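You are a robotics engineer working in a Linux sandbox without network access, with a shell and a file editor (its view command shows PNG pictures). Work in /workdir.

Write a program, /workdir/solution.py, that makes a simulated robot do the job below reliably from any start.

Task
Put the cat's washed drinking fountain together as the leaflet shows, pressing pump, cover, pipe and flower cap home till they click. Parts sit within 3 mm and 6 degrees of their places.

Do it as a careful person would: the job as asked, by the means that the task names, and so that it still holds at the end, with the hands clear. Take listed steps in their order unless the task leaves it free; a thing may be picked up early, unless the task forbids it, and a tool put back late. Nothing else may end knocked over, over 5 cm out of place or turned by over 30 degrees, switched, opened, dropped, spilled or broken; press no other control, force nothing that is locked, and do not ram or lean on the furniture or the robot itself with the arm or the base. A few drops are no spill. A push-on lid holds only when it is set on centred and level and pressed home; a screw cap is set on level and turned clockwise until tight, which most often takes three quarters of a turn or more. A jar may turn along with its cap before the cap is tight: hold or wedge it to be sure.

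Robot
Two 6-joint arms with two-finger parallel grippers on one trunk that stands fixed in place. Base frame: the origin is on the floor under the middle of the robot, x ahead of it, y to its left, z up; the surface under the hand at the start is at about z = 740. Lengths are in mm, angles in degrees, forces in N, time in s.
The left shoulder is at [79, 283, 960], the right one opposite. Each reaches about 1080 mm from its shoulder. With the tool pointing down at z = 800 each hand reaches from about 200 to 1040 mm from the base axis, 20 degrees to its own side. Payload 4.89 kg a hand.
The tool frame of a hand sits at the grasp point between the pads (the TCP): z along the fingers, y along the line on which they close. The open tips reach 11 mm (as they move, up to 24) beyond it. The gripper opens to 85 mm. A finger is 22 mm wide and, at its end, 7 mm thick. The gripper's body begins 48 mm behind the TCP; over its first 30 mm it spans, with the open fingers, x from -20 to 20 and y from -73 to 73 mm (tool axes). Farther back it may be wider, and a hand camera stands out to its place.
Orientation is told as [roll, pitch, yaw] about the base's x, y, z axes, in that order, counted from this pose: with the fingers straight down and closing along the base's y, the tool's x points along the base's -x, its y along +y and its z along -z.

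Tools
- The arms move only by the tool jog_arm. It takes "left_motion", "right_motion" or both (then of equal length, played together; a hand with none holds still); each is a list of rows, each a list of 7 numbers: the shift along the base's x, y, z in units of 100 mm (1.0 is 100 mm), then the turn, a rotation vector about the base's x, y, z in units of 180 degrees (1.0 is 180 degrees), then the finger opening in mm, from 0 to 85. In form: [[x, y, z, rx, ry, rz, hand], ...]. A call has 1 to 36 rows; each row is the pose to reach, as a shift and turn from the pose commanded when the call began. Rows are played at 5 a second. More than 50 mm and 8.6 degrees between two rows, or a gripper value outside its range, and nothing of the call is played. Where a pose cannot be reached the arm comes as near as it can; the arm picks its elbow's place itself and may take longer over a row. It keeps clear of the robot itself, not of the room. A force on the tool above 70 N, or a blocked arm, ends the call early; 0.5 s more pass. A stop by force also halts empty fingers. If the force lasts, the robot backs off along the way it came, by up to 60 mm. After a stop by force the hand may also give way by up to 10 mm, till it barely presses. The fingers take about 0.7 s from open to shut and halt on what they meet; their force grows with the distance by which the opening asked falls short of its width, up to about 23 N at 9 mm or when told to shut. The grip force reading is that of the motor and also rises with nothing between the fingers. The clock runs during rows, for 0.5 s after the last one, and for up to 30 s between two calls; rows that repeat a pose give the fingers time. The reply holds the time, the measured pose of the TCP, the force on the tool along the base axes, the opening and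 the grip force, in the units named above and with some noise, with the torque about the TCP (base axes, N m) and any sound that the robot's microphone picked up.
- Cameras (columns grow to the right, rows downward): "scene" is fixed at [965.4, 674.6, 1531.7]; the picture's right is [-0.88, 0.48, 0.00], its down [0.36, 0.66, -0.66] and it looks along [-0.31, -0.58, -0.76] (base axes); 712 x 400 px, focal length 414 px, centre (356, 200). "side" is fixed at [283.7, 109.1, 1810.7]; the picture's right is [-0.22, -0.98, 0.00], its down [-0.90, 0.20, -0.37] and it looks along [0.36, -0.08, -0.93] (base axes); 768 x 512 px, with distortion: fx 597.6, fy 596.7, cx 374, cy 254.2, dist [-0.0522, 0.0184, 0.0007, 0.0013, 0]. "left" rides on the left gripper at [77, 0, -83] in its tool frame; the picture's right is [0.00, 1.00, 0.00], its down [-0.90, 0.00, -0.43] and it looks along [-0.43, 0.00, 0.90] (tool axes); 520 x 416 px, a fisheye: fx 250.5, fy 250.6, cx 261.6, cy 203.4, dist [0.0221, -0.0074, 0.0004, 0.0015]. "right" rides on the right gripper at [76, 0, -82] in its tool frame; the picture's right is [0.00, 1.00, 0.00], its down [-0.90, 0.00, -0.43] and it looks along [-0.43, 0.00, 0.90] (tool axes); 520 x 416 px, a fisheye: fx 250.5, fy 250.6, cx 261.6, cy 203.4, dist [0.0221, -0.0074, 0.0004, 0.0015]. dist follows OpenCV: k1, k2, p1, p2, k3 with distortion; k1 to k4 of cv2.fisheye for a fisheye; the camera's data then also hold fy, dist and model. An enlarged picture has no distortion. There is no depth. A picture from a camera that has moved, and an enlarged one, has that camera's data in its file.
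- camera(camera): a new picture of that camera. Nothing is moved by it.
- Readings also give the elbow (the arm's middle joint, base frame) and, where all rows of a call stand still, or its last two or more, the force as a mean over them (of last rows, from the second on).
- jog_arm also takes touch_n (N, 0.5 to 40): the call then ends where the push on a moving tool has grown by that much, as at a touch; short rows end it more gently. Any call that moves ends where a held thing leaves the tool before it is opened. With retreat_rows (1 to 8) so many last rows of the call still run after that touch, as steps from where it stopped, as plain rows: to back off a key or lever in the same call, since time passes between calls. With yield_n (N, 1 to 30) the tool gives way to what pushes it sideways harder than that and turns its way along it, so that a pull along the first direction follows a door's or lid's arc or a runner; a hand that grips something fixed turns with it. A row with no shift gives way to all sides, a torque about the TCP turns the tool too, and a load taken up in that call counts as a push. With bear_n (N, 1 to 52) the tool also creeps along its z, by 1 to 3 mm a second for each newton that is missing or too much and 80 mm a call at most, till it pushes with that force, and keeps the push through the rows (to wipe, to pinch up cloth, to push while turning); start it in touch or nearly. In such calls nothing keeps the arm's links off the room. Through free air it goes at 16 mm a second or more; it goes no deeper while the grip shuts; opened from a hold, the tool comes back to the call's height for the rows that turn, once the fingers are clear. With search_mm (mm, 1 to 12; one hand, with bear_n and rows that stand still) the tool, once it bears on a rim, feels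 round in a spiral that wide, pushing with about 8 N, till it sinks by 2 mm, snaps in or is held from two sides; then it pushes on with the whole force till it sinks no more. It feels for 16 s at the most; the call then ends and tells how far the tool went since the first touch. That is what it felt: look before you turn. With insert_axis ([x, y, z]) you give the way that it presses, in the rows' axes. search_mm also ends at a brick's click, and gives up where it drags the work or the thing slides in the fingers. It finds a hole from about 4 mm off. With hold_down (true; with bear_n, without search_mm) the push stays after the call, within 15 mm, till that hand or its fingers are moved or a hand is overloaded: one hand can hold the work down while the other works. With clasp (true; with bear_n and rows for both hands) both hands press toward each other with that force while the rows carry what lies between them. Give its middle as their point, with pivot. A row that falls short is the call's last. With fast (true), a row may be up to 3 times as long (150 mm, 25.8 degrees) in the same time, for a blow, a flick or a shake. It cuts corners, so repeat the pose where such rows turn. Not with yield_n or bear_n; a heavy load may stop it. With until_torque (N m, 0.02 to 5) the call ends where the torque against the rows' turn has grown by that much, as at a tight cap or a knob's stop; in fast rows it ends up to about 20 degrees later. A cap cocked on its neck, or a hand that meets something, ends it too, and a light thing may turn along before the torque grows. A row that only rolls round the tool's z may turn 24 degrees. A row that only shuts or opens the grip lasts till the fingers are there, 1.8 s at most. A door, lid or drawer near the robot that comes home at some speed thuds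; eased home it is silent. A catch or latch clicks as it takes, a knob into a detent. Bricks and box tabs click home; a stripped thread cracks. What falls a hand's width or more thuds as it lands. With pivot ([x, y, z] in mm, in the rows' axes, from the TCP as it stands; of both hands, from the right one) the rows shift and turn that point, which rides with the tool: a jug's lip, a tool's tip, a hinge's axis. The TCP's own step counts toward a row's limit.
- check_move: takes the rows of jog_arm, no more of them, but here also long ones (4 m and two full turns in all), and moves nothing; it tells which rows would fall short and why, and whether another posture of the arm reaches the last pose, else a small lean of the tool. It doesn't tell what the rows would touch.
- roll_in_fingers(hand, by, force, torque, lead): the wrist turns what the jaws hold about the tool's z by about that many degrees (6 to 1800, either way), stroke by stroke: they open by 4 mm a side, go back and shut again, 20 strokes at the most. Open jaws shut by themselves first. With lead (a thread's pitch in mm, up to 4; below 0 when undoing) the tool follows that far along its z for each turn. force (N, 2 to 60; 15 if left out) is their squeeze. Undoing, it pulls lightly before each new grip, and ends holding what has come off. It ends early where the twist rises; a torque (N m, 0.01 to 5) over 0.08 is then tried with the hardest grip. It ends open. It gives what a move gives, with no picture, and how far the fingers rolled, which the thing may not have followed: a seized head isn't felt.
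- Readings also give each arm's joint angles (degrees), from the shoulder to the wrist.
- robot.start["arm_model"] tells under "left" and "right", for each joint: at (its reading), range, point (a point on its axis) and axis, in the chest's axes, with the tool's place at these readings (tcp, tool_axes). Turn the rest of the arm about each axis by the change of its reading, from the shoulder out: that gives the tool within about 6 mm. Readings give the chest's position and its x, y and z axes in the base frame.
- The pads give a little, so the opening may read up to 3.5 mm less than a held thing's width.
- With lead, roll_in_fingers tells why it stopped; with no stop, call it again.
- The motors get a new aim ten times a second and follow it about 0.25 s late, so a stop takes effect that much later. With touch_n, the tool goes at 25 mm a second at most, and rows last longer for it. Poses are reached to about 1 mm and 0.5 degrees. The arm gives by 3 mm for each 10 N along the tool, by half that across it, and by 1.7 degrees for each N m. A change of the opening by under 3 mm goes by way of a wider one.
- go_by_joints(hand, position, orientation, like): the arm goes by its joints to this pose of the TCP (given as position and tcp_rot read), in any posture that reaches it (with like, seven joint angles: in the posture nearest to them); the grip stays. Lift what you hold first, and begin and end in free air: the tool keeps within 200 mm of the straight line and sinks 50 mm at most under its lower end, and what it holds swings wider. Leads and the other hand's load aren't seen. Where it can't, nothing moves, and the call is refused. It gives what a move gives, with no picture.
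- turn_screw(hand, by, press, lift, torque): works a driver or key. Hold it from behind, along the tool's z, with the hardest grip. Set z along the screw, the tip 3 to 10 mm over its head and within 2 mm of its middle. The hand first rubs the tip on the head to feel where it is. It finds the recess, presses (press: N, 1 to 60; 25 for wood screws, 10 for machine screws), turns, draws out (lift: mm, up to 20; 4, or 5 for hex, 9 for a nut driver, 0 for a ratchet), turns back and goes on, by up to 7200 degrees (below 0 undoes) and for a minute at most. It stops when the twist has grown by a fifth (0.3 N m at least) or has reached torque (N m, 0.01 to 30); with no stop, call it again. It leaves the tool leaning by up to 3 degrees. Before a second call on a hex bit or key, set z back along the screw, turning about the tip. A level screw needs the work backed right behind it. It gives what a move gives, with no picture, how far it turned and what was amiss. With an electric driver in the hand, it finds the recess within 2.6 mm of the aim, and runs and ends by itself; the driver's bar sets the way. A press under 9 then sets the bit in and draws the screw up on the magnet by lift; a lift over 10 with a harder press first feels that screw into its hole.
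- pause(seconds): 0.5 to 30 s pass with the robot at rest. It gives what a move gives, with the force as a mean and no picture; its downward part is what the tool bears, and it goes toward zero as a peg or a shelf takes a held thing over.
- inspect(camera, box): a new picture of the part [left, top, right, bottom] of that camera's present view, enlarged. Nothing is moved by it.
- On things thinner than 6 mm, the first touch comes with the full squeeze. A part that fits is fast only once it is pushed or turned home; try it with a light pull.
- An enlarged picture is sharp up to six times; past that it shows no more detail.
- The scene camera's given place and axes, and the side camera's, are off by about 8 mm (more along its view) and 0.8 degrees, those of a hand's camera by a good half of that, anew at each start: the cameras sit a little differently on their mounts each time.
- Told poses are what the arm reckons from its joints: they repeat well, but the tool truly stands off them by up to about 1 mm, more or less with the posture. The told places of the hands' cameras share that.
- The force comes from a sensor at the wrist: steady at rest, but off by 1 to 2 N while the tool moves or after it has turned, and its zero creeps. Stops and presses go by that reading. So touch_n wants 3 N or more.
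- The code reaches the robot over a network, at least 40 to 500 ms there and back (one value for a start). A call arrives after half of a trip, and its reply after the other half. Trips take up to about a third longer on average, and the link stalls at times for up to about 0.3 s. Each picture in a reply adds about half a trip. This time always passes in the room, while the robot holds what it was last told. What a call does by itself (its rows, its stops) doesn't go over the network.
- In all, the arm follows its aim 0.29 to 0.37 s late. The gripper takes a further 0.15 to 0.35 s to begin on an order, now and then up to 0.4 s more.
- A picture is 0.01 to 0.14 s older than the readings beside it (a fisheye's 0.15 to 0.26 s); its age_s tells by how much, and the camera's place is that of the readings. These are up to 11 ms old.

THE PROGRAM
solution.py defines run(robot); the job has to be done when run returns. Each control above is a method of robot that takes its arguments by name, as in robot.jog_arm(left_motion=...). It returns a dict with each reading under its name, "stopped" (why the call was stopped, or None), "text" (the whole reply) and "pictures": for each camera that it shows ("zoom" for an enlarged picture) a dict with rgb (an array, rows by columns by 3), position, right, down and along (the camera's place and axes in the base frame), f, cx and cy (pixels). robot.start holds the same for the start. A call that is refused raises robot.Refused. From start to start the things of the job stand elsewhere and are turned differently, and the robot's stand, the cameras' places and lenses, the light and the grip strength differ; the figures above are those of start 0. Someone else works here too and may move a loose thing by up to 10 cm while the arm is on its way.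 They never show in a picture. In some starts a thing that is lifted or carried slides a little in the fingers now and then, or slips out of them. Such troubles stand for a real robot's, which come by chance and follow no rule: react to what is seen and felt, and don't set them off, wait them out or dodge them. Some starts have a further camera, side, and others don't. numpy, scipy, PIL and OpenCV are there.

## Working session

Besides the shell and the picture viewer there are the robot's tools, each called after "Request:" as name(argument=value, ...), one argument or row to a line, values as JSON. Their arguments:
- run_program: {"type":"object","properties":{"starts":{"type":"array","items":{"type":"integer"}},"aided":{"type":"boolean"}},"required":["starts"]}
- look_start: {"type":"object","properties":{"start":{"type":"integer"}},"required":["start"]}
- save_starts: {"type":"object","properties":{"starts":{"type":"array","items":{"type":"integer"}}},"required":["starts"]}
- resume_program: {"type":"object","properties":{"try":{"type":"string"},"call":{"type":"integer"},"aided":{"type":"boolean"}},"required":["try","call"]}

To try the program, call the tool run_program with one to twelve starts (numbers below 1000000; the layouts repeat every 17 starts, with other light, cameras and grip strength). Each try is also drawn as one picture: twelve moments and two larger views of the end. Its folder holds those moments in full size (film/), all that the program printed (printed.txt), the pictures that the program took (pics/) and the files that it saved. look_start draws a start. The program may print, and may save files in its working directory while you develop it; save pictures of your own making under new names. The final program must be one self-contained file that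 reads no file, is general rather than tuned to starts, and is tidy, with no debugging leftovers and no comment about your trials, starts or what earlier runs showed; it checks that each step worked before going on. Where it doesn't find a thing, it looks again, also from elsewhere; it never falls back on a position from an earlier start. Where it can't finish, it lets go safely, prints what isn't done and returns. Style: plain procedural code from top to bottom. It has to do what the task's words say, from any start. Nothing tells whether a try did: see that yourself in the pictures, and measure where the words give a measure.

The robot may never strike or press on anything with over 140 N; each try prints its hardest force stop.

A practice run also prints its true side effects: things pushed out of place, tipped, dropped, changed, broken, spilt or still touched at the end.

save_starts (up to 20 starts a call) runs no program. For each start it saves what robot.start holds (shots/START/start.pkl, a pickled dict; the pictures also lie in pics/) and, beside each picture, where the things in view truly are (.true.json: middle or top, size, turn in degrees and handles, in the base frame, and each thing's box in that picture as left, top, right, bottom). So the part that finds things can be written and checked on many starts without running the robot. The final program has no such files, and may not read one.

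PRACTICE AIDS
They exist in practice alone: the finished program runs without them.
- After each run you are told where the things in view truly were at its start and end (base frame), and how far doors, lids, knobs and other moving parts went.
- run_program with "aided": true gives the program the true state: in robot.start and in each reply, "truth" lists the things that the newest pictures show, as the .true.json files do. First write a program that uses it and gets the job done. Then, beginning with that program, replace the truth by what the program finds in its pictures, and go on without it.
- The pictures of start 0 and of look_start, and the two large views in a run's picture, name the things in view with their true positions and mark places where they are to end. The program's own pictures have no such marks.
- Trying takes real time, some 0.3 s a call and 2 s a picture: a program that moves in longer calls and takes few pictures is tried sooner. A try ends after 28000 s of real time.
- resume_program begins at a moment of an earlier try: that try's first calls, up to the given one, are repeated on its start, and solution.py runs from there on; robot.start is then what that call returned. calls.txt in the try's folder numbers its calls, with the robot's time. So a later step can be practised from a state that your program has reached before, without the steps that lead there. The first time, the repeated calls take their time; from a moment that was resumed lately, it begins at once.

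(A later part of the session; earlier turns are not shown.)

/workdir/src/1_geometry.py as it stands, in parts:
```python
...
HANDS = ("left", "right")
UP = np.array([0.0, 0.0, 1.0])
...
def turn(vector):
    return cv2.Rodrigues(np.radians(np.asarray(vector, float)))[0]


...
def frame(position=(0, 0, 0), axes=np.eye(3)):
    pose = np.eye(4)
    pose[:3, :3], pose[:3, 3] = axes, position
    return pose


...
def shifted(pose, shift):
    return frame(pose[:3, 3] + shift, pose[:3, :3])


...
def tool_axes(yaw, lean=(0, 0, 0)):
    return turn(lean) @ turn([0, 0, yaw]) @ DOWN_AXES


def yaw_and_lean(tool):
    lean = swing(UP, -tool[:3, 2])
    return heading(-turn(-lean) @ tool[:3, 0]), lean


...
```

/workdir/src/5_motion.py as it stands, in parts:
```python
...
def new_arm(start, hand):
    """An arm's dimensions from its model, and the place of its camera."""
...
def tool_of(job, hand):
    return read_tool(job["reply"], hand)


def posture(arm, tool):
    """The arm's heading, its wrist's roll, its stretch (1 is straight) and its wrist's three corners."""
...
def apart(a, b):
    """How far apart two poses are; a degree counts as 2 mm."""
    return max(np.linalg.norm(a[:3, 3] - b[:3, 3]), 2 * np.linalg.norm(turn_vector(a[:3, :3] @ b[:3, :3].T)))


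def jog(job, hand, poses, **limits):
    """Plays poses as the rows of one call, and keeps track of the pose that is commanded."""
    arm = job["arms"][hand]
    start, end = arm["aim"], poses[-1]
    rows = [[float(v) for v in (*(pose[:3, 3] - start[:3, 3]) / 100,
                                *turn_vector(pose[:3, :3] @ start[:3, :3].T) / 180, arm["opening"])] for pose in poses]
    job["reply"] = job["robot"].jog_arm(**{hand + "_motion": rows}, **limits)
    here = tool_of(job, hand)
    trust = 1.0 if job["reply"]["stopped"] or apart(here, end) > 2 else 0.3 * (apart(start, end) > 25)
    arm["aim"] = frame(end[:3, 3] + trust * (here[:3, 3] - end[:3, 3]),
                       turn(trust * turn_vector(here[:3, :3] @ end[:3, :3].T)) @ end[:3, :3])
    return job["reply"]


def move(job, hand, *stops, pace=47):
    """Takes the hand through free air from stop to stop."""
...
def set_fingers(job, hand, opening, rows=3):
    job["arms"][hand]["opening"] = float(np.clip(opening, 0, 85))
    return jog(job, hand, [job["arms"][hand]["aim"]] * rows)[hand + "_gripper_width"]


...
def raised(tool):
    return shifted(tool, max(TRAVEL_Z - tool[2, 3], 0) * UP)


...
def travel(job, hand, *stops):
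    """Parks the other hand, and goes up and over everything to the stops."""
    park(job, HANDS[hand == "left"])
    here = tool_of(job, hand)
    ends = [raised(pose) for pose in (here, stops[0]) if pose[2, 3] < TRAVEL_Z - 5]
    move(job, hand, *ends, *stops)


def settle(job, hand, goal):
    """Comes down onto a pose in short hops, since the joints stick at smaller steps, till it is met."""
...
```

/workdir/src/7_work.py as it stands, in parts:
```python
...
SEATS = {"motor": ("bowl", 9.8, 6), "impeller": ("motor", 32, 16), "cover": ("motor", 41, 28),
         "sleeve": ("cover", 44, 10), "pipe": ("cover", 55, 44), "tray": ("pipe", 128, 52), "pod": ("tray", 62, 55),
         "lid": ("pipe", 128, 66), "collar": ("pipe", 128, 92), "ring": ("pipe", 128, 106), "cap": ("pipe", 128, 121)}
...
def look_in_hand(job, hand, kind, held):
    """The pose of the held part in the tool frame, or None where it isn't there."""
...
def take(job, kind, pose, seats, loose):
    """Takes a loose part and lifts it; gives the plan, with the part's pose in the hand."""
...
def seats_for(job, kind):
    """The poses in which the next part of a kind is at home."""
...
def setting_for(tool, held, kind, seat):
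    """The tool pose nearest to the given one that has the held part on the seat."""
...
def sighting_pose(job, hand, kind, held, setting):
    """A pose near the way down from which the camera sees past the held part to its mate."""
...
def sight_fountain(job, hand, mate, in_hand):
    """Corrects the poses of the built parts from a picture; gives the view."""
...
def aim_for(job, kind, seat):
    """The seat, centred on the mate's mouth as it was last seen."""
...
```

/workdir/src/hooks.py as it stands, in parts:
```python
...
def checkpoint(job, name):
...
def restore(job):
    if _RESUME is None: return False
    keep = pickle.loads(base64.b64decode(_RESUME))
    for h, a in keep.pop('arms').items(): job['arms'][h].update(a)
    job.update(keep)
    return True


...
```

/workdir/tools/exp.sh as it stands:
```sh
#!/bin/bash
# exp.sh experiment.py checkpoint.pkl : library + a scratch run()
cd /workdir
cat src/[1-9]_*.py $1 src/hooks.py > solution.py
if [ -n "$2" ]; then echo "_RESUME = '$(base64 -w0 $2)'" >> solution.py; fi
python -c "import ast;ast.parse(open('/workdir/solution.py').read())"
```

Request:
resume_program(
  try="018_start15",
  call=160,
  aided=true,
)

```text
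start 15: the program ran to its end; ended at 344 s after 20 calls; force stops 0; side effects: fountain tray is still touched; picture: runs/019_start15/film.png
truly, at the start (base frame, mm): pump impeller middle [542.0, 85.0, 765.0], turned -172.0 degrees; foam sleeve middle [395.0, -76.0, 767.0], turned 27.0 degrees; filter tray middle [805.0, 39.0, 761.0], turned -143.0 degrees; carbon filter pod middle [845.0, 324.0, 747.0], turned -100.0 degrees; carbon filter pod middle [471.0, 52.0, 754.0], turned 131.0 degrees; carbon filter pod middle [250.0, -231.0, 759.0], turned 53.0 degrees; fountain lid middle [506.0, -237.0, 765.0], turned -135.0 degrees; leaf collar middle [781.0, 242.0, 759.0], turned 150.0 degrees; petal ring middle [400.0, -371.0, 759.0], turned 178.0 degrees; pump motor middle [694.0, 123.0, 765.0], turned -135.0 degrees; pump cover middle [501.0, -18.0, 765.0], turned -138.0 degrees; riser pipe middle [362.0, -154.0, 794.0], turned -135.0 degrees; flower cap middle [592.0, 66.0, 760.0], turned 26.0 degrees; fountain bowl middle [648.0, -90.0, 788.0], turned -135.0 degrees; fountain parts board middle [612.0, -53.0, 754.0], turned -135.0 degrees; cat fountain leaflet middle [885.0, -184.0, 873.0], turned -135.0 degrees
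truly, at the end (base frame, mm): foam sleeve middle [648.0, -91.0, 777.0], turned 38.0 degrees; filter tray middle [648.0, -89.0, 895.0], turned -135.0 degrees; carbon filter pod middle [845.0, 324.0, 747.0], turned -100.0 degrees; carbon filter pod middle [471.0, 52.0, 754.0], turned 131.0 degrees; carbon filter pod middle [250.0, -231.0, 759.0], turned 53.0 degrees; fountain lid middle [506.0, -237.0, 765.0], turned -135.0 degrees; leaf collar middle [781.0, 242.0, 759.0], turned 150.0 degrees; petal ring middle [400.0, -371.0, 759.0], turned 178.0 degrees; pump cover middle [648.0, -90.0, 794.0], turned -79.0 degrees; riser pipe middle [648.0, -90.0, 838.0], turned -120.0 degrees; flower cap middle [592.0, 66.0, 760.0], turned 26.0 degrees; fountain bowl middle [648.0, -90.0, 788.0], turned -135.0 degrees; fountain parts board middle [612.0, -53.0, 754.0], turned -135.0 degrees; cat fountain leaflet middle [885.0, -184.0, 873.0], turned -135.0 degrees
top 0 4.5 [ 0.07 -0.34 80.9 ] [-0.14  0.03 -1.1 ] None False
 down [-0.31 -0.09  1.7 ] [ 0.22 -0.57 -0.6 ] None False
 up [-0.09 -0.08 80.8 ] [-0.19 -0.46 -1.3 ] None False
top 0 12 [ 0.07 -0.34 80.8 ] [ 0.17  0.1  -0.6 ] None False
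 down [-0.26 -0.18  1.9 ] [-0.26 -0.15 -0.7 ] None False
 up [-0.09 -0.08 80.8 ] [-0.48 -0.17 -1.3 ] None False
top 0.5 4.5 [ 0.15 -0.28 80.8 ] [-0.29 -0.29 -1.1 ] None False
 down [ 0.65 -0.34  2.2 ] [-0.17 -0.1  -0.7 ] None False
 up [ 0.39  0.09 80.5 ] [ 0.05 -0.09 -1.3 ] None False
top 0.5 12 [ 0.65  0.25 80.9 ] [-0.43 -0.26 -0.7 ] None False
 down [ 0.62 -0.47  1.4 ] [ 0.14 -0.03 -0.6 ] None False
 up [ 0.17  0.08 81.  ] [ 0.03 -0.45 -1.4 ] None False
top -0.5 4.5 [-0.43  0.3  80.8 ] [ 0.27 -0.07 -0.5 ] None False
 down [-0.82  0.18  1.6 ] [ 0.09 -0.53 -0.5 ] None False
 up [-0.36 -0.01 80.7 ] [-0.26 -0.74 -1.1 ] None False
top -0.5 12 [-0.69  0.15 80.9 ] [-0.29  0.29 -0.8 ] None False
 down [-0.34  0.35  1.9 ] [-0.07 -0.27 -0.7 ] None False
 up [-0.77  0.09 80.8 ] [-0.26 -0.15 -1.3 ] None False
sim 344.2 cpu 0 calls 18
```

```bash
cd /workdir; cat runs/019_start15/printed.txt
```

```text
top 0 4.5 [ 0.07 -0.34 80.9 ] [-0.14  0.03 -1.1 ] None False
 down [-0.31 -0.09  1.7 ] [ 0.22 -0.57 -0.6 ] None False
 up [-0.09 -0.08 80.8 ] [-0.19 -0.46 -1.3 ] None False
top 0 12 [ 0.07 -0.34 80.8 ] [ 0.17  0.1  -0.6 ] None False
 down [-0.26 -0.18  1.9 ] [-0.26 -0.15 -0.7 ] None False
 up [-0.09 -0.08 80.8 ] [-0.48 -0.17 -1.3 ] None False
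top 0.5 4.5 [ 0.15 -0.28 80.8 ] [-0.29 -0.29 -1.1 ] None False
 down [ 0.65 -0.34  2.2 ] [-0.17 -0.1  -0.7 ] None False
 up [ 0.39  0.09 80.5 ] [ 0.05 -0.09 -1.3 ] None False
top 0.5 12 [ 0.65  0.25 80.9 ] [-0.43 -0.26 -0.7 ] None False
 down [ 0.62 -0.47  1.4 ] [ 0.14 -0.03 -0.6 ] None False
 up [ 0.17  0.08 81.  ] [ 0.03 -0.45 -1.4 ] None False
top -0.5 4.5 [-0.43  0.3  80.8 ] [ 0.27 -0.07 -0.5 ] None False
 down [-0.82  0.18  1.6 ] [ 0.09 -0.53 -0.5 ] None False
 up [-0.36 -0.01 80.7 ] [-0.26 -0.74 -1.1 ] None False
top -0.5 12 [-0.69  0.15 80.9 ] [-0.29  0.29 -0.8 ] None False
 down [-0.34  0.35  1.9 ] [-0.07 -0.27 -0.7 ] None False
 up [-0.77  0.09 80.8 ] [-0.26 -0.15 -1.3 ] None False
sim 344.2 cpu 0 calls 18
```

```bash
cd /workdir; cat > solution.py <<'EOF'
import numpy as np
def run(robot):
    out = []
    def go(zs, **k):
        r = robot.jog_arm(left_motion=[[0, 0, z / 100, 0, 0, 0, 0] for z in zs], **k)
        if r.get('heard'): out.append(r['heard'])
        return r
    z0 = robot.start['left_position'][2]
    try:
        for step, f in ((1, 6), (1, 10), (0.6, 10), (2, 10), (1, 15), (1, 15), (2, 15), (1, 22), (2, 22)):
            r = go(list(-np.arange(1, 30) * step), touch_n=f)
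            out.append((step, f, r['left_position'], bool(r['stopped'])))
            if r.get('heard'): return
            d = z0 - 2 - r['left_position'][2]
            if go([d / 2, d, d]).get('heard'): return
        go([-4, -7, -7])
        for i in range(12):
            r = go([-1, -1, -1]); out.append((r['left_force']))
            if r.get('heard'): return
    finally:
        print(out)
EOF
```

```text
(no output)
```

Request:
resume_program(
  try="013_start15",
  call=142,
)

```text
start 15: the program ran to its end; ended at 274 s after 3 calls; force stops 0; side effects: fountain riser is still touched; picture: runs/020_start15/film.png
truly, at the start (base frame, mm): pump impeller middle [542.0, 85.0, 765.0], turned -172.0 degrees; foam sleeve middle [395.0, -76.0, 767.0], turned 27.0 degrees; filter tray middle [805.0, 39.0, 761.0], turned -143.0 degrees; carbon filter pod middle [845.0, 324.0, 747.0], turned -100.0 degrees; carbon filter pod middle [471.0, 52.0, 754.0], turned 131.0 degrees; carbon filter pod middle [250.0, -231.0, 759.0], turned 53.0 degrees; fountain lid middle [506.0, -237.0, 765.0], turned -135.0 degrees; leaf collar middle [781.0, 242.0, 759.0], turned 150.0 degrees; petal ring middle [400.0, -371.0, 759.0], turned 178.0 degrees; pump motor middle [694.0, 123.0, 765.0], turned -135.0 degrees; pump cover middle [501.0, -18.0, 765.0], turned -138.0 degrees; riser pipe middle [362.0, -154.0, 794.0], turned -135.0 degrees; flower cap middle [592.0, 66.0, 760.0], turned 26.0 degrees; fountain bowl middle [648.0, -90.0, 788.0], turned -135.0 degrees; fountain parts board middle [612.0, -53.0, 754.0], turned -135.0 degrees; cat fountain leaflet middle [885.0, -184.0, 873.0], turned -135.0 degrees
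truly, at the end (base frame, mm): foam sleeve middle [648.0, -91.0, 777.0], turned 38.0 degrees; filter tray middle [805.0, 39.0, 761.0], turned -143.0 degrees; carbon filter pod middle [845.0, 324.0, 747.0], turned -100.0 degrees; carbon filter pod middle [471.0, 52.0, 754.0], turned 131.0 degrees; carbon filter pod middle [250.0, -231.0, 759.0], turned 53.0 degrees; fountain lid middle [506.0, -237.0, 765.0], turned -135.0 degrees; leaf collar middle [781.0, 242.0, 759.0], turned 150.0 degrees; petal ring middle [400.0, -371.0, 759.0], turned 178.0 degrees; pump cover middle [648.0, -90.0, 794.0], turned -79.0 degrees; riser pipe middle [648.0, -90.0, 838.0], turned -120.0 degrees; flower cap middle [592.0, 66.0, 760.0], turned 26.0 degrees; fountain bowl middle [648.0, -90.0, 788.0], turned -135.0 degrees; fountain parts board middle [612.0, -53.0, 754.0], turned -135.0 degrees; cat fountain leaflet middle [885.0, -184.0, 873.0], turned -135.0 degrees
[(1, 6, [648.1, -89.8, 904.0], True), 'pop', (1, 10, [648.3, -89.4, 903.9], True)]
```

```bash
cd /workdir; cat > exp/e4.py <<'EOF'

def run(robot):
    job = {"robot": robot, "reply": robot.start, "arms": {hand: new_arm(robot.start, hand) for hand in HANDS}}
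    restore(job); kind = 'cap'
    job['arms']['left']['opening'] = 0
    move(job, 'left', raised(tool_of(job, 'left')))
    pose = next(pose for name, pose in job["loose"] if name == kind)
    job["loose"] = [part for part in job["loose"] if part[1] is not pose]
    plan = take(job, kind, pose, seats_for(job, kind), job["loose"])
    hand, held, seat = plan["hand"], plan["held"], plan["seat"]
    mate, entry, home = SEATS[kind]
    travel(job, hand, sighting_pose(job, hand, kind, held, setting_for(plan["setting"], held, kind, seat)))
    sight_fountain(job, hand, mate, [(kind, tool_of(job, hand) @ held)])
    seat = aim_for(job, kind, seat)
    depth = entry - home
    start = shifted(setting_for(tool_of(job, hand), held, kind, seat), (depth + 18) * UP)
    move(job, hand, shifted(start, max(tool_of(job, hand)[2, 3] - start[2, 3], 0) * UP), start)
    held = look_in_hand(job, hand, kind, held)
    settle(job, hand, shifted(setting_for(tool_of(job, hand), held, kind, seat), (depth - 0.5 + 8) * UP))
    a = job['arms'][hand]; R = turn([0, 0, posture(a, a['aim'])[0]])
    def show(tag):
        r = job['reply']
        T = [(t['name'].split()[-1][:3], t['foot_top_z'][0], t['tilt']) for t in r.get('truth', []) if t['name'].split()[-1] in ('cap',)]
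        print(tag, (tool_of(job, hand)[:3, 3] - seat[:3, 3]) @ R, np.array(r['left_force']) @ R, r.get('heard'), T)
    jog(job, hand, [shifted(a['aim'], -z * UP) for z in (4, 8, 8, 8)]); show('in')
    set_fingers(job, hand, 35, 5); show('open')
    move(job, hand, shifted(a['aim'], 25 * UP)); set_fingers(job, hand, 0, 5)
    goal = frame(seat[:3, 3] + (15.55 + 24.3 + 4) * UP, tool_axes(yaw_and_lean(a['aim'])[0]))
    settle(job, hand, goal)
    job['x'] = (held, seat); checkpoint(job, 'above')
    for i in range(20):
        jog(job, hand, [shifted(a['aim'], -0.6 * UP)] * 4); show(i)
        if job['reply'].get('heard'): break
EOF
tools/exp.sh exp/e4.py runs/008_start15/ck_141_pipe.pkl
```

```text
(no output)
```

Request:
resume_program(
  try="013_start15",
  call=142,
  aided=true,
)

```text
start 15: the program ran to its end; ended at 336 s after 43 calls; force stops 0; side effects: fountain centre is still touched; picture: runs/021_start15/film.png
truly, at the start (base frame, mm): pump impeller middle [542.0, 85.0, 765.0], turned -172.0 degrees; foam sleeve middle [395.0, -76.0, 767.0], turned 27.0 degrees; filter tray middle [805.0, 39.0, 761.0], turned -143.0 degrees; carbon filter pod middle [845.0, 324.0, 747.0], turned -100.0 degrees; carbon filter pod middle [471.0, 52.0, 754.0], turned 131.0 degrees; carbon filter pod middle [250.0, -231.0, 759.0], turned 53.0 degrees; fountain lid middle [506.0, -237.0, 765.0], turned -135.0 degrees; leaf collar middle [781.0, 242.0, 759.0], turned 150.0 degrees; petal ring middle [400.0, -371.0, 759.0], turned 178.0 degrees; pump motor middle [694.0, 123.0, 765.0], turned -135.0 degrees; pump cover middle [501.0, -18.0, 765.0], turned -138.0 degrees; riser pipe middle [362.0, -154.0, 794.0], turned -135.0 degrees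; flower cap middle [592.0, 66.0, 760.0], turned 26.0 degrees; fountain bowl middle [648.0, -90.0, 788.0], turned -135.0 degrees; fountain parts board middle [612.0, -53.0, 754.0], turned -135.0 degrees; cat fountain leaflet middle [885.0, -184.0, 873.0], turned -135.0 degrees
truly, at the end (base frame, mm): foam sleeve middle [648.0, -91.0, 777.0], turned 38.0 degrees; filter tray middle [805.0, 39.0, 761.0], turned -143.0 degrees; carbon filter pod middle [845.0, 324.0, 747.0], turned -100.0 degrees; carbon filter pod middle [471.0, 52.0, 754.0], turned 131.0 degrees; carbon filter pod middle [250.0, -231.0, 759.0], turned 53.0 degrees; fountain lid middle [506.0, -237.0, 765.0], turned -135.0 degrees; leaf collar middle [781.0, 242.0, 759.0], turned 150.0 degrees; petal ring middle [400.0, -371.0, 759.0], turned 178.0 degrees; pump cover middle [648.0, -90.0, 794.0], turned -79.0 degrees; riser pipe middle [648.0, -90.0, 838.0], turned -120.0 degrees; flower cap middle [648.0, -90.0, 880.0], turned 11.0 degrees; fountain bowl middle [648.0, -90.0, 788.0], turned -135.0 degrees; fountain parts board middle [612.0, -53.0, 754.0], turned -135.0 degrees; cat fountain leaflet middle [885.0, -184.0, 873.0], turned -135.0 degrees
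in [ 0.97 -0.1  32.51] [ 0.77  0.46 -0.2 ] None [('cap', 879.0, 0)]
open [ 0.88 -0.15 32.51] [ 0.24  0.38 -0.4 ] None [('cap', 873.0, 0)]
0 [ 0.42  0.04 43.61] [ 0.53  0.67 -0.5 ] None [('cap', 873.0, 0)]
1 [ 0.28  0.07 42.41] [ 0.67  0.05 -0.6 ] None [('cap', 873.0, 0)]
2 [ 0.42  0.04 41.41] [ 0.58  0.58 -0.3 ] None [('cap', 873.0, 0)]
3 [ 0.42  0.04 41.51] [ 0.58  0.58 -0.7 ] None [('cap', 873.0, 0)]
4 [ 0.19  0.02 40.61] [ 1.32  0.33 -0.3 ] None [('cap', 873.0, 0)]
5 [ 0.25 -0.07 40.61] [ 0.89  0.65 -0.5 ] None [('cap', 873.0, 0)]
6 [ 0.52 -0.14 39.61] [ 0.58  0.58 -0.5 ] None [('cap', 873.0, 0)]
7 [ 0.52 -0.14 39.31] [1.13 0.45 1.3 ] None [('cap', 873.0, 0)]
8 [ 0.52 -0.14 39.31] [1.49 0.43 1.3 ] None [('cap', 873.0, 0)]
9 [ 0.52 -0.14 39.21] [1.03 0.62 1.8 ] None [('cap', 873.0, 0)]
10 [ 0.57 -0.22 39.11] [0.89 0.65 3.8 ] None [('cap', 873.0, 0)]
11 [ 0.57 -0.22 39.11] [0.7  0.77 3.6 ] None [('cap', 873.0, 0)]
12 [ 0.79 -0.2  39.11] [0.98 0.7  5.8 ] None [('cap', 873.0, 0)]
13 [ 0.45  0.17 38.81] [0.69 0.41 7.6 ] None [('cap', 873.0, 0)]
14 [ 0.45  0.17 38.81] [1.05 0.4  7.5 ] None [('cap', 873.0, 0)]
15 [ 0.78  0.02 38.71] [0.51 0.31 9.4 ] None [('cap', 873.0, 0)]
16 [ 0.86  0.07 38.71] [0.62 0.14 9.4 ] None [('cap', 873.0, 0)]
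17 [ 0.43  0.4  37.91] [1.06 0.17 9.7 ] snap [('cap', 872.0, 0)]
sim 335.5 cpu 2 calls 41
```

```bash
cd /workdir; head -12 runs/021_start15/printed.txt; ls runs/021_start15/ck*
```

```text
in [ 0.97 -0.1  32.51] [ 0.77  0.46 -0.2 ] None [('cap', 879.0, 0)]
open [ 0.88 -0.15 32.51] [ 0.24  0.38 -0.4 ] None [('cap', 873.0, 0)]
0 [ 0.42  0.04 43.61] [ 0.53  0.67 -0.5 ] None [('cap', 873.0, 0)]
1 [ 0.28  0.07 42.41] [ 0.67  0.05 -0.6 ] None [('cap', 873.0, 0)]
2 [ 0.42  0.04 41.41] [ 0.58  0.58 -0.3 ] None [('cap', 873.0, 0)]
3 [ 0.42  0.04 41.51] [ 0.58  0.58 -0.7 ] None [('cap', 873.0, 0)]
4 [ 0.19  0.02 40.61] [ 1.32  0.33 -0.3 ] None [('cap', 873.0, 0)]
5 [ 0.25 -0.07 40.61] [ 0.89  0.65 -0.5 ] None [('cap', 873.0, 0)]
6 [ 0.52 -0.14 39.61] [ 0.58  0.58 -0.5 ] None [('cap', 873.0, 0)]
7 [ 0.52 -0.14 39.31] [1.13 0.45 1.3 ] None [('cap', 873.0, 0)]
8 [ 0.52 -0.14 39.31] [1.49 0.43 1.3 ] None [('cap', 873.0, 0)]
9 [ 0.52 -0.14 39.21] [1.03 0.62 1.8 ] None [('cap', 873.0, 0)]
runs/021_start15/ck_23_above.pkl
```

```bash
cd /workdir; cat > exp/e5.py <<'EOF'

def run(robot):
    job = {"robot": robot, "reply": robot.start, "arms": {hand: new_arm(robot.start, hand) for hand in HANDS}}
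    restore(job); hand = 'left'; held, seat = job['x']
    a = job['arms'][hand]; az = posture(a, a['aim'])[0]; R = turn([0, 0, az])
    for yaw, step, top in ((0, 1.0, 12), (90, 1.0, 12), (45, 1.5, 12), (-60, 0.7, 12), (0, 1.5, 16), (90, 1.0, 18), (0, 1.0, 25)):
        goal = frame(seat[:3, 3] + (15.55 + 24.3 + 0.5) * UP, tool_axes(az + yaw))
        move(job, hand, shifted(goal, 20 * UP)); settle(job, hand, goal)
        zero = np.array(jog(job, hand, [a['aim']] * 4)['left_force']); out = []
        for i in range(25):
            r = jog(job, hand, [shifted(a['aim'], -step * UP)] * 3)
            f = (r['left_force'] - zero) @ R
            if f[2] > 3: out.append('%.1f/%.1f/%.0f' % tuple(f))
            if r.get('heard') or f[2] > top: break
        r2 = jog(job, hand, [shifted(a['aim'], z * UP) for z in (12, 20, 20)])
        print(yaw, step, *out, r.get('heard'), r2.get('heard'))
        if r.get('heard') or r2.get('heard'): break
EOF
python - <<'EOF'
p='/workdir/src/5_motion.py'; s=open(p).read()
s=s.replace('''    trust = 1.0 if job["reply"]["stopped"] or apart(here, end) > 2 else 0.3 * (apart(start, end) > 25)
''','''    trust = 1.0 if job["reply"]["stopped"] or apart(here, end) > 10 else 0.3 * (apart(start, end) > 25)
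''')
open(p,'w').write(s)
EOF
tools/exp.sh exp/e5.py runs/021_start15/ck_23_above.pkl
```

```text
(no output)
```

Request:
resume_program(
  try="021_start15",
  call=167,
)

```text
start 15: the program ran to its end; ended at 325 s after 14 calls; force stops 0; side effects: none; picture: runs/022_start15/film.png
truly, at the start (base frame, mm): pump impeller middle [542.0, 85.0, 765.0], turned -172.0 degrees; foam sleeve middle [395.0, -76.0, 767.0], turned 27.0 degrees; filter tray middle [805.0, 39.0, 761.0], turned -143.0 degrees; carbon filter pod middle [845.0, 324.0, 747.0], turned -100.0 degrees; carbon filter pod middle [471.0, 52.0, 754.0], turned 131.0 degrees; carbon filter pod middle [250.0, -231.0, 759.0], turned 53.0 degrees; fountain lid middle [506.0, -237.0, 765.0], turned -135.0 degrees; leaf collar middle [781.0, 242.0, 759.0], turned 150.0 degrees; petal ring middle [400.0, -371.0, 759.0], turned 178.0 degrees; pump motor middle [694.0, 123.0, 765.0], turned -135.0 degrees; pump cover middle [501.0, -18.0, 765.0], turned -138.0 degrees; riser pipe middle [362.0, -154.0, 794.0], turned -135.0 degrees; flower cap middle [592.0, 66.0, 760.0], turned 26.0 degrees; fountain bowl middle [648.0, -90.0, 788.0], turned -135.0 degrees; fountain parts board middle [612.0, -53.0, 754.0], turned -135.0 degrees; cat fountain leaflet middle [885.0, -184.0, 873.0], turned -135.0 degrees
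truly, at the end (base frame, mm): foam sleeve middle [648.0, -91.0, 777.0], turned 38.0 degrees; filter tray middle [805.0, 39.0, 761.0], turned -143.0 degrees; carbon filter pod middle [845.0, 324.0, 747.0], turned -100.0 degrees; carbon filter pod middle [471.0, 52.0, 754.0], turned 131.0 degrees; carbon filter pod middle [250.0, -231.0, 759.0], turned 53.0 degrees; fountain lid middle [506.0, -237.0, 765.0], turned -135.0 degrees; leaf collar middle [781.0, 242.0, 759.0], turned 150.0 degrees; petal ring middle [400.0, -371.0, 759.0], turned 178.0 degrees; pump cover middle [648.0, -90.0, 794.0], turned -79.0 degrees; riser pipe middle [648.0, -90.0, 838.0], turned -120.0 degrees; flower cap middle [648.0, -90.0, 880.0], turned 11.0 degrees; fountain bowl middle [648.0, -90.0, 788.0], turned -135.0 degrees; fountain parts board middle [612.0, -53.0, 754.0], turned -135.0 degrees; cat fountain leaflet middle [885.0, -184.0, 873.0], turned -135.0 degrees
0 1.0 0.3/-0.3/5 0.1/-0.5/6 -0.1/-0.3/8 0.6/-0.6/10 0.4/0.0/11 snap None
sim 324.8 cpu 0 calls 12
```

```bash
cd /workdir; sed -i "s/if r.get('heard') or r2.get('heard'): break/if 'pop' in str(r.get('heard')) + str(r2.get('heard')): break/" exp/e5.py; tools/exp.sh exp/e5.py runs/021_start15/ck_23_above.pkl
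```

```text
(no output)
```

Request:
resume_program(
  try="021_start15",
  call=167,
)

```text
start 15: the program ran to its end; ended at 352 s after 30 calls; force stops 0; side effects: none; picture: runs/023_start15/film.png
truly, at the start (base frame, mm): pump impeller middle [542.0, 85.0, 765.0], turned -172.0 degrees; foam sleeve middle [395.0, -76.0, 767.0], turned 27.0 degrees; filter tray middle [805.0, 39.0, 761.0], turned -143.0 degrees; carbon filter pod middle [845.0, 324.0, 747.0], turned -100.0 degrees; carbon filter pod middle [471.0, 52.0, 754.0], turned 131.0 degrees; carbon filter pod middle [250.0, -231.0, 759.0], turned 53.0 degrees; fountain lid middle [506.0, -237.0, 765.0], turned -135.0 degrees; leaf collar middle [781.0, 242.0, 759.0], turned 150.0 degrees; petal ring middle [400.0, -371.0, 759.0], turned 178.0 degrees; pump motor middle [694.0, 123.0, 765.0], turned -135.0 degrees; pump cover middle [501.0, -18.0, 765.0], turned -138.0 degrees; riser pipe middle [362.0, -154.0, 794.0], turned -135.0 degrees; flower cap middle [592.0, 66.0, 760.0], turned 26.0 degrees; fountain bowl middle [648.0, -90.0, 788.0], turned -135.0 degrees; fountain parts board middle [612.0, -53.0, 754.0], turned -135.0 degrees; cat fountain leaflet middle [885.0, -184.0, 873.0], turned -135.0 degrees
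truly, at the end (base frame, mm): foam sleeve middle [648.0, -91.0, 777.0], turned 38.0 degrees; filter tray middle [805.0, 39.0, 761.0], turned -143.0 degrees; carbon filter pod middle [845.0, 324.0, 747.0], turned -100.0 degrees; carbon filter pod middle [471.0, 52.0, 754.0], turned 131.0 degrees; carbon filter pod middle [250.0, -231.0, 759.0], turned 53.0 degrees; fountain lid middle [506.0, -237.0, 765.0], turned -135.0 degrees; leaf collar middle [781.0, 242.0, 759.0], turned 150.0 degrees; petal ring middle [400.0, -371.0, 759.0], turned 178.0 degrees; pump cover middle [648.0, -90.0, 794.0], turned -79.0 degrees; riser pipe middle [648.0, -90.0, 838.0], turned -120.0 degrees; flower cap middle [648.0, -90.0, 880.0], turned 11.0 degrees; fountain bowl middle [648.0, -90.0, 788.0], turned -135.0 degrees; fountain parts board middle [612.0, -53.0, 754.0], turned -135.0 degrees; cat fountain leaflet middle [885.0, -184.0, 873.0], turned -135.0 degrees
0 1.0 0.1/0.5/5 0.0/0.4/6 -0.3/0.4/8 0.2/0.1/10 0.2/0.7/11 snap None
90 1.0 -0.6/-0.1/4 -0.8/-0.0/6 -1.2/-0.0/8 -0.6/-0.4/10 -1.3/-0.4/12 0.2/0.4/14 None pop
sim 352.0 cpu 0 calls 28
```

```bash
cd /workdir; cat > solution.py <<'EOF'
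import numpy as np, pickle
def run(robot):
    log = []
    def go(d, n=1):
        r = robot.jog_arm(left_motion=[[d[0] / 100, d[1] / 100, d[2] / 100, 0, 0, 0, 60]] * n)
        log.append((np.array(d), r['left_position'], r['left_tcp_rot'], r['left_joint angles'], r['left_force'], r['left_elbow']))
    go([0, 0, 10], 4)
    for d, n in (([0, 0, -0.2], 40), ([0, 0, 0.2], 40), ([0.16, 0.12, 0], 14), ([-0.16, -0.12, 0], 14)):
        for i in range(n): go(d, 2)
    pickle.dump((log, robot.start['arm_model'], robot.start['text']), open('fine.pkl', 'wb'))
EOF
```

```text
(no output)
```

Request:
resume_program(
  try="021_start15",
  call=167,
)

```text
start 15: the program ran to its end; ended at 442 s after 109 calls; force stops 0; side effects: none; picture: runs/024_start15/film.png
truly, at the start (base frame, mm): pump impeller middle [542.0, 85.0, 765.0], turned -172.0 degrees; foam sleeve middle [395.0, -76.0, 767.0], turned 27.0 degrees; filter tray middle [805.0, 39.0, 761.0], turned -143.0 degrees; carbon filter pod middle [845.0, 324.0, 747.0], turned -100.0 degrees; carbon filter pod middle [471.0, 52.0, 754.0], turned 131.0 degrees; carbon filter pod middle [250.0, -231.0, 759.0], turned 53.0 degrees; fountain lid middle [506.0, -237.0, 765.0], turned -135.0 degrees; leaf collar middle [781.0, 242.0, 759.0], turned 150.0 degrees; petal ring middle [400.0, -371.0, 759.0], turned 178.0 degrees; pump motor middle [694.0, 123.0, 765.0], turned -135.0 degrees; pump cover middle [501.0, -18.0, 765.0], turned -138.0 degrees; riser pipe middle [362.0, -154.0, 794.0], turned -135.0 degrees; flower cap middle [592.0, 66.0, 760.0], turned 26.0 degrees; fountain bowl middle [648.0, -90.0, 788.0], turned -135.0 degrees; fountain parts board middle [612.0, -53.0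, 754.0], turned -135.0 degrees; cat fountain leaflet middle [885.0, -184.0, 873.0], turned -135.0 degrees
truly, at the end (base frame, mm): foam sleeve middle [648.0, -91.0, 777.0], turned 38.0 degrees; filter tray middle [805.0, 39.0, 761.0], turned -143.0 degrees; carbon filter pod middle [845.0, 324.0, 747.0], turned -100.0 degrees; carbon filter pod middle [471.0, 52.0, 754.0], turned 131.0 degrees; carbon filter pod middle [250.0, -231.0, 759.0], turned 53.0 degrees; fountain lid middle [506.0, -237.0, 765.0], turned -135.0 degrees; leaf collar middle [781.0, 242.0, 759.0], turned 150.0 degrees; petal ring middle [400.0, -371.0, 759.0], turned 178.0 degrees; pump cover middle [648.0, -90.0, 794.0], turned -79.0 degrees; riser pipe middle [648.0, -90.0, 838.0], turned -120.0 degrees; flower cap middle [648.0, -90.0, 881.0], turned 11.0 degrees; fountain bowl middle [648.0, -90.0, 788.0], turned -135.0 degrees; fountain parts board middle [612.0, -53.0, 754.0], turned -135.0 degrees; cat fountain leaflet middle [885.0, -184.0, 873.0], turned -135.0 degrees
```

```bash
cd /workdir; python - <<'EOF'
import pickle,numpy as np
np.set_printoptions(precision=2,suppress=True,linewidth=170)
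log,model,text=pickle.load(open('runs/024_start15/fine.pkl','rb'))
c=np.zeros(3); p0=np.array(log[0][1]); last=None
for i,(d,p,r,q,f,e) in enumerate(log):
    if i: c=c+d
    if p!=last: print(i,c,np.array(p)-p0,r,q,e)
    last=p
EOF
```

```text
0 [0. 0. 0.] [0. 0. 0.] [0.1, 0.0, -29.9] [31.0, 42.6, 0.0, 62.6, 105.3, 90.1, 1.1] [302.8, 266.0, 1273.1]
1 [ 0.   0.  -0.2] [ 0.   0.  -0.1] [0.1, 0.0, -29.9] [31.0, 42.6, 0.0, 62.6, 105.3, 90.1, 1.1] [302.8, 266.0, 1273.1]
3 [ 0.   0.  -0.6] [ 0.4 -0.1 -1.2] [0.1, 0.0, -29.9] [31.1, 42.7, 0.0, 62.7, 105.4, 90.1, 1.1] [303.1, 265.0, 1272.2]
4 [ 0.   0.  -0.8] [ 0.4 -0.1 -1.1] [0.1, 0.0, -29.9] [31.1, 42.7, 0.0, 62.7, 105.4, 90.1, 1.1] [303.1, 265.0, 1272.2]
6 [ 0.   0.  -1.2] [ 0.4 -0.1 -1.2] [0.1, 0.0, -29.9] [31.1, 42.7, 0.0, 62.7, 105.4, 90.1, 1.1] [303.1, 265.0, 1272.2]
8 [ 0.   0.  -1.6] [ 0.1  0.2 -2.1] [0.1, 0.0, -29.9] [31.1, 42.7, 0.0, 62.8, 105.5, 90.1, 1.1] [303.1, 265.0, 1272.2]
9 [ 0.   0.  -1.8] [ 0.1  0.2 -2. ] [0.1, 0.0, -29.9] [31.1, 42.7, 0.0, 62.8, 105.5, 90.1, 1.1] [303.1, 265.0, 1272.2]
13 [ 0.   0.  -2.6] [ 0.3 -0.1 -3. ] [0.1, 0.0, -29.9] [31.1, 42.8, 0.0, 62.9, 105.7, 90.1, 1.1] [303.8, 264.9, 1271.9]
14 [ 0.   0.  -2.8] [ 0.3 -0.1 -2.9] [0.1, 0.0, -29.9] [31.1, 42.8, 0.0, 62.9, 105.7, 90.1, 1.1] [303.8, 264.9, 1271.9]
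18 [ 0.   0.  -3.6] [ 0.3  0.  -4. ] [0.1, 0.0, -29.9] [31.1, 42.8, 0.0, 63.0, 105.8, 90.1, 1.1] [303.8, 264.9, 1271.9]
19 [ 0.   0.  -3.8] [ 0.3  0.  -3.9] [0.1, 0.0, -29.9] [31.1, 42.8, 0.0, 63.0, 105.8, 90.1, 1.1] [303.8, 264.9, 1271.9]
22 [ 0.   0.  -4.4] [ 0.5  0.1 -4.8] [0.1, 0.0, -29.9] [31.1, 42.8, 0.0, 63.0, 105.9, 90.1, 1.1] [303.8, 264.9, 1271.9]
23 [ 0.   0.  -4.6] [ 0.4  0.1 -4.4] [0.1, 0.0, -29.9] [31.1, 42.8, 0.0, 63.0, 105.9, 90.1, 1.1] [303.8, 264.9, 1271.9]
24 [ 0.   0.  -4.8] [ 0.4  0.1 -4.5] [0.1, 0.0, -29.9] [31.1, 42.8, 0.0, 63.0, 105.9, 90.1, 1.1] [303.8, 264.9, 1271.9]
26 [ 0.   0.  -5.2] [ 0.1 -0.2 -5.8] [0.1, 0.0, -29.9] [31.1, 42.9, 0.0, 63.1, 106.0, 90.1, 1.1] [304.2, 265.1, 1271.1]
31 [ 0.   0.  -6.2] [ 0.2 -0.2 -6.8] [0.1, 0.0, -29.9] [31.1, 42.9, 0.0, 63.2, 106.1, 90.1, 1.1] [304.2, 265.1, 1271.1]
36 [ 0.   0.  -7.2] [ 0.2 -0.1 -7.9] [0.1, 0.0, -29.9] [31.1, 43.0, 0.0, 63.2, 106.2, 90.1, 1.1] [304.2, 265.1, 1271.1]
40 [ 0.  0. -8.] [ 0.2 -0.1 -7.8] [0.1, 0.0, -29.9] [31.1, 43.0, 0.0, 63.2, 106.2, 90.1, 1.1] [304.2, 265.1, 1271.1]
43 [ 0.   0.  -7.4] [ 0.2 -0.1 -7.9] [0.1, 0.0, -29.9] [31.1, 43.0, 0.0, 63.2, 106.2, 90.1, 1.1] [304.2, 265.1, 1271.1]
46 [ 0.   0.  -6.8] [ 0.3 -0.3 -7. ] [0.1, 0.0, -29.9] [31.1, 42.9, 0.0, 63.2, 106.1, 90.1, 1.2] [304.2, 265.1, 1271.1]
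47 [ 0.   0.  -6.6] [ 0.3 -0.3 -7.1] [0.1, 0.0, -29.9] [31.1, 42.9, 0.0, 63.2, 106.1, 90.1, 1.2] [304.2, 265.1, 1271.1]
50 [ 0.  0. -6.] [-0.1 -0.1 -6. ] [0.1, 0.0, -29.9] [31.1, 42.9, 0.0, 63.1, 106.0, 90.1, 1.2] [304.2, 265.1, 1271.1]
51 [ 0.   0.  -5.8] [-0.1 -0.1 -6.1] [0.1, 0.0, -29.9] [31.1, 42.9, 0.0, 63.1, 106.0, 90.1, 1.2] [304.2, 265.1, 1271.1]
55 [ 0.  0. -5.] [ 0.2 -0.2 -5. ] [0.1, 0.0, -29.9] [31.1, 42.8, 0.0, 63.0, 105.9, 90.1, 1.2] [304.2, 265.0, 1272.1]
56 [ 0.   0.  -4.8] [ 0.2 -0.2 -5.1] [0.1, 0.0, -29.9] [31.1, 42.8, 0.0, 63.0, 105.9, 90.1, 1.2] [304.2, 265.0, 1272.1]
60 [ 0.  0. -4.] [ 0.  -0.1 -3.7] [0.1, 0.0, -29.9] [31.1, 42.8, 0.0, 62.9, 105.8, 90.1, 1.2] [304.2, 265.0, 1272.1]
61 [ 0.   0.  -3.8] [ 0.  -0.1 -3.8] [0.1, 0.0, -29.9] [31.1, 42.8, 0.0, 62.9, 105.8, 90.1, 1.2] [304.2, 265.0, 1272.1]
63 [ 0.   0.  -3.4] [ 0.  -0.1 -3.7] [0.1, 0.0, -29.9] [31.1, 42.8, 0.0, 62.9, 105.8, 90.1, 1.2] [304.2, 265.0, 1272.1]
64 [ 0.   0.  -3.2] [ 0.  -0.1 -3.8] [0.1, 0.0, -29.9] [31.1, 42.8, 0.0, 62.9, 105.8, 90.1, 1.2] [304.2, 265.0, 1272.1]
65 [ 0.  0. -3.] [ 0.  -0.2 -3.2] [0.1, 0.0, -29.9] [31.1, 42.8, 0.0, 62.9, 105.7, 90.1, 1.2] [304.2, 265.0, 1272.1]
66 [ 0.   0.  -2.8] [ 0.  -0.2 -3.3] [0.1, 0.0, -29.9] [31.1, 42.8, 0.0, 62.9, 105.7, 90.1, 1.2] [304.2, 265.0, 1272.1]
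67 [ 0.   0.  -2.6] [ 0.  -0.2 -3.2] [0.1, 0.0, -29.9] [31.1, 42.8, 0.0, 62.9, 105.7, 90.1, 1.2] [304.2, 265.0, 1272.1]
68 [ 0.   0.  -2.4] [-0.1 -0.2 -3.2] [0.1, 0.0, -29.9] [31.1, 42.8, 0.0, 62.9, 105.7, 90.1, 1.2] [304.2, 265.0, 1272.1]
69 [ 0.   0.  -2.2] [ 0.  -0.2 -3.2] [0.1, 0.0, -29.9] [31.1, 42.8, 0.0, 62.9, 105.7, 90.1, 1.2] [304.2, 265.0, 1272.1]
70 [ 0.  0. -2.] [-0.2 -0.2 -1.9] [0.1, 0.0, -29.9] [31.1, 42.7, 0.0, 62.8, 105.5, 90.1, 1.2] [302.9, 265.1, 1271.9]
71 [ 0.   0.  -1.8] [-0.2 -0.1 -1.9] [0.1, 0.0, -29.9] [31.1, 42.7, 0.0, 62.8, 105.5, 90.1, 1.2] [302.9, 265.1, 1271.9]
73 [ 0.   0.  -1.4] [-0.2 -0.2 -1.9] [0.1, 0.0, -29.9] [31.1, 42.7, 0.0, 62.8, 105.5, 90.1, 1.2] [302.9, 265.1, 1271.9]
74 [ 0.   0.  -1.2] [-0.2 -0.1 -1.9] [0.1, 0.0, -29.9] [31.1, 42.7, 0.0, 62.8, 105.5, 90.1, 1.2] [302.9, 265.1, 1271.9]
75 [ 0.  0. -1.] [ 0.  -0.4 -0.8] [0.1, 0.0, -29.9] [31.1, 42.7, 0.0, 62.7, 105.4, 90.1, 1.2] [302.9, 265.1, 1271.9]
76 [ 0.   0.  -0.8] [ 0.  -0.4 -0.9] [0.1, 0.0, -29.9] [31.1, 42.7, 0.0, 62.7, 105.4, 90.1, 1.2] [302.9, 265.1, 1271.9]
77 [ 0.   0.  -0.6] [ 0.  -0.3 -0.8] [0.1, 0.0, -29.9] [31.1, 42.7, 0.0, 62.7, 105.4, 90.1, 1.2] [302.9, 265.1, 1271.9]
78 [ 0.   0.  -0.4] [ 0.  -0.4 -0.8] [0.1, 0.0, -29.9] [31.1, 42.7, 0.0, 62.7, 105.4, 90.1, 1.2] [302.9, 265.1, 1271.9]
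80 [0. 0. 0.] [-0.2 -0.2  0.1] [0.1, 0.0, -29.9] [31.1, 42.6, 0.0, 62.6, 105.3, 90.1, 1.2] [303.0, 265.1, 1272.9]
82 [0.32 0.24 0.  ] [0.9 0.  0.1] [0.1, 0.0, -29.9] [31.0, 42.7, 0.0, 62.5, 105.2, 90.1, 1.1] [303.1, 265.0, 1271.8]
83 [0.48 0.36 0.  ] [ 0.9 -0.1  0.1] [0.1, 0.0, -29.9] [31.0, 42.7, 0.0, 62.5, 105.2, 90.1, 1.1] [303.1, 265.0, 1271.8]
87 [1.12 0.84 0.  ] [ 2.1  0.4 -0.1] [0.1, 0.0, -29.9] [31.0, 42.8, 0.0, 62.4, 105.2, 90.1, 1.0] [303.9, 264.9, 1272.0]
88 [1.28 0.96 0.  ] [ 2.1  0.3 -0.1] [0.1, 0.0, -29.9] [31.0, 42.8, 0.0, 62.4, 105.2, 90.1, 1.0] [303.9, 264.9, 1272.0]
91 [1.76 1.32 0.  ] [2.5 1.2 0.2] [0.1, 0.0, -29.9] [30.9, 42.7, 0.0, 62.4, 105.2, 90.1, 1.0] [304.0, 266.0, 1272.2]
92 [1.92 1.44 0.  ] [2.4 1.2 0.1] [0.1, 0.0, -29.9] [30.9, 42.8, 0.0, 62.4, 105.2, 90.1, 1.0] [304.0, 266.0, 1272.2]
94 [2.24 1.68 0.  ] [3.2 1.6 0.1] [0.1, 0.0, -29.9] [30.8, 42.8, 0.0, 62.3, 105.1, 90.1, 0.9] [304.9, 266.2, 1272.1]
96 [1.92 1.44 0.  ] [2.3 1.3 0.4] [0.1, 0.0, -29.9] [30.9, 42.7, 0.0, 62.4, 105.2, 90.1, 1.0] [304.1, 266.0, 1271.9]
97 [1.76 1.32 0.  ] [2.3 1.3 0.3] [0.1, 0.0, -29.9] [30.9, 42.8, 0.0, 62.4, 105.2, 90.1, 1.0] [304.1, 266.0, 1271.9]
98 [1.6 1.2 0. ] [2.3 1.3 0.4] [0.1, 0.0, -29.9] [30.9, 42.7, 0.0, 62.4, 105.2, 90.1, 1.0] [304.1, 266.0, 1271.9]
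99 [1.44 1.08 0.  ] [2.3 1.3 0.3] [0.1, 0.0, -29.9] [30.9, 42.8, 0.0, 62.4, 105.2, 90.1, 1.0] [304.1, 266.0, 1271.9]
100 [1.28 0.96 0.  ] [1.1 0.9 0.2] [0.1, 0.0, -29.9] [31.0, 42.7, 0.0, 62.6, 105.3, 90.1, 1.0] [303.0, 265.9, 1273.0]
101 [1.12 0.84 0.  ] [1.1 0.9 0.1] [0.1, 0.0, -29.9] [30.9, 42.7, 0.0, 62.6, 105.3, 90.1, 1.0] [303.0, 266.0, 1272.1]
102 [0.96 0.72 0.  ] [1.1 0.9 0.2] [0.1, 0.0, -29.9] [30.9, 42.7, 0.0, 62.6, 105.3, 90.1, 1.0] [303.0, 266.0, 1272.1]
105 [0.48 0.36 0.  ] [0.2 0.5 0. ] [0.1, 0.0, -29.9] [31.0, 42.6, 0.0, 62.7, 105.3, 90.1, 1.1] [302.8, 265.9, 1273.0]
106 [0.32 0.24 0.  ] [0.2 0.6 0. ] [0.1, 0.0, -29.9] [31.0, 42.6, 0.0, 62.7, 105.3, 90.1, 1.1] [302.8, 265.9, 1273.0]
```

```bash
cd /workdir
cat > exp/e5.py <<'EOF'

def run(robot):
    job = {"robot": robot, "reply": robot.start, "arms": {hand: new_arm(robot.start, hand) for hand in HANDS}}
    restore(job); hand = 'left'; held, seat = job['x']
    a = job['arms'][hand]; az = posture(a, a['aim'])[0]; R = turn([0, 0, az])
    for n, yaw in enumerate([0, 90, 45, -60, -90, 20, 70, -30] * 3):
        goal = frame(seat[:3, 3] + (15.55 + 24.3 + 0.1 * (n % 7)) * UP, tool_axes(az + yaw))
        move(job, hand, shifted(goal, 20 * UP), goal)
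        zero = np.array(jog(job, hand, [a['aim']] * 3)['left_force']); out = []; f = np.zeros(3)
        for i in range(25):
            step = np.clip((11 - f[2]) / 3.3, 1.1, 2.5)
            r = jog(job, hand, [shifted(a['aim'], -step * UP)] * 3)
            f = (r['left_force'] - zero) @ R
            if f[2] > 2: out.append('%.1f/%.1f/%.0f' % tuple(f))
            if r.get('heard') or f[2] > 11.5: break
        r2 = jog(job, hand, [shifted(a['aim'], z * UP) for z in (49, 49)])
        print(yaw, *out, r.get('heard') or '', r2.get('heard') or '')
        if 'pop' in str(r.get('heard')) + str(r2.get('heard')): break
EOF
tools/exp.sh exp/e5.py runs/021_start15/ck_23_above.pkl
```

```text
(no output)
```

Request:
resume_program(
  try="021_start15",
  call=167,
)

```text
start 15: the program ran to its end; ended at 329 s after 16 calls; force stops 0; side effects: none; picture: runs/025_start15/film.png
truly, at the start (base frame, mm): pump impeller middle [542.0, 85.0, 765.0], turned -172.0 degrees; foam sleeve middle [395.0, -76.0, 767.0], turned 27.0 degrees; filter tray middle [805.0, 39.0, 761.0], turned -143.0 degrees; carbon filter pod middle [845.0, 324.0, 747.0], turned -100.0 degrees; carbon filter pod middle [471.0, 52.0, 754.0], turned 131.0 degrees; carbon filter pod middle [250.0, -231.0, 759.0], turned 53.0 degrees; fountain lid middle [506.0, -237.0, 765.0], turned -135.0 degrees; leaf collar middle [781.0, 242.0, 759.0], turned 150.0 degrees; petal ring middle [400.0, -371.0, 759.0], turned 178.0 degrees; pump motor middle [694.0, 123.0, 765.0], turned -135.0 degrees; pump cover middle [501.0, -18.0, 765.0], turned -138.0 degrees; riser pipe middle [362.0, -154.0, 794.0], turned -135.0 degrees; flower cap middle [592.0, 66.0, 760.0], turned 26.0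 degrees; fountain bowl middle [648.0, -90.0, 788.0], turned -135.0 degrees; fountain parts board middle [612.0, -53.0, 754.0], turned -135.0 degrees; cat fountain leaflet middle [885.0, -184.0, 873.0], turned -135.0 degrees
truly, at the end (base frame, mm): foam sleeve middle [648.0, -91.0, 777.0], turned 38.0 degrees; filter tray middle [805.0, 39.0, 761.0], turned -143.0 degrees; carbon filter pod middle [845.0, 324.0, 747.0], turned -100.0 degrees; carbon filter pod middle [471.0, 52.0, 754.0], turned 131.0 degrees; carbon filter pod middle [250.0, -231.0, 759.0], turned 53.0 degrees; fountain lid middle [506.0, -237.0, 765.0], turned -135.0 degrees; leaf collar middle [781.0, 242.0, 759.0], turned 150.0 degrees; petal ring middle [400.0, -371.0, 759.0], turned 178.0 degrees; pump cover middle [648.0, -90.0, 794.0], turned -79.0 degrees; riser pipe middle [648.0, -90.0, 838.0], turned -120.0 degrees; flower cap middle [648.0, -90.0, 880.0], turned 10.0 degrees; fountain bowl middle [648.0, -90.0, 788.0], turned -135.0 degrees; fountain parts board middle [612.0, -53.0, 754.0], turned -135.0 degrees; cat fountain leaflet middle [885.0, -184.0, 873.0], turned -135.0 degrees
0 -0.1/0.2/3 -0.6/0.4/8 0.0/0.0/9 -1.1/-0.1/10 snap 
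90 -0.5/0.5/6 -1.2/0.1/7 -1.0/-0.7/9 pop 
sim 329.1 cpu 0 calls 14
```

```bash
cd /workdir; head -12 runs/025_start15/printed.txt
```

```text
0 -0.1/0.2/3 -0.6/0.4/8 0.0/0.0/9 -1.1/-0.1/10 snap 
90 -0.5/0.5/6 -1.2/0.1/7 -1.0/-0.7/9 pop 
sim 329.1 cpu 0 calls 14
```

```bash
cd /workdir; cat > solution.py <<'EOF'
import numpy as np, pickle
def run(robot):
    log = []
    def go(d, roll=0, n=2, rows=None):
        r = robot.jog_arm(left_motion=rows or [[d[0] / 100, d[1] / 100, d[2] / 100, 0, 0, roll / 180, 60]] * n)
        log.append((np.array(d), r['left_position'], r['left_tcp_rot'], r['left_joint angles'], r['left_force'], r['left_elbow']))
    go([0, 0, 10], 0, 4)
    for i in range(16): go([0, 0, -0.2], 2 * (-1) ** i)
    for i in range(16): go([0, 0, 0.2], 2)
    for i in range(10): go([0.13, 0.15, 0], -3.2)
    for i in range(8): go([0, 0, 0], 3 * (-1) ** i)
    pickle.dump((log, robot.start['arm_model'], robot.start['text']), open('fine.pkl', 'wb'))
EOF
```

```text
(no output)
```

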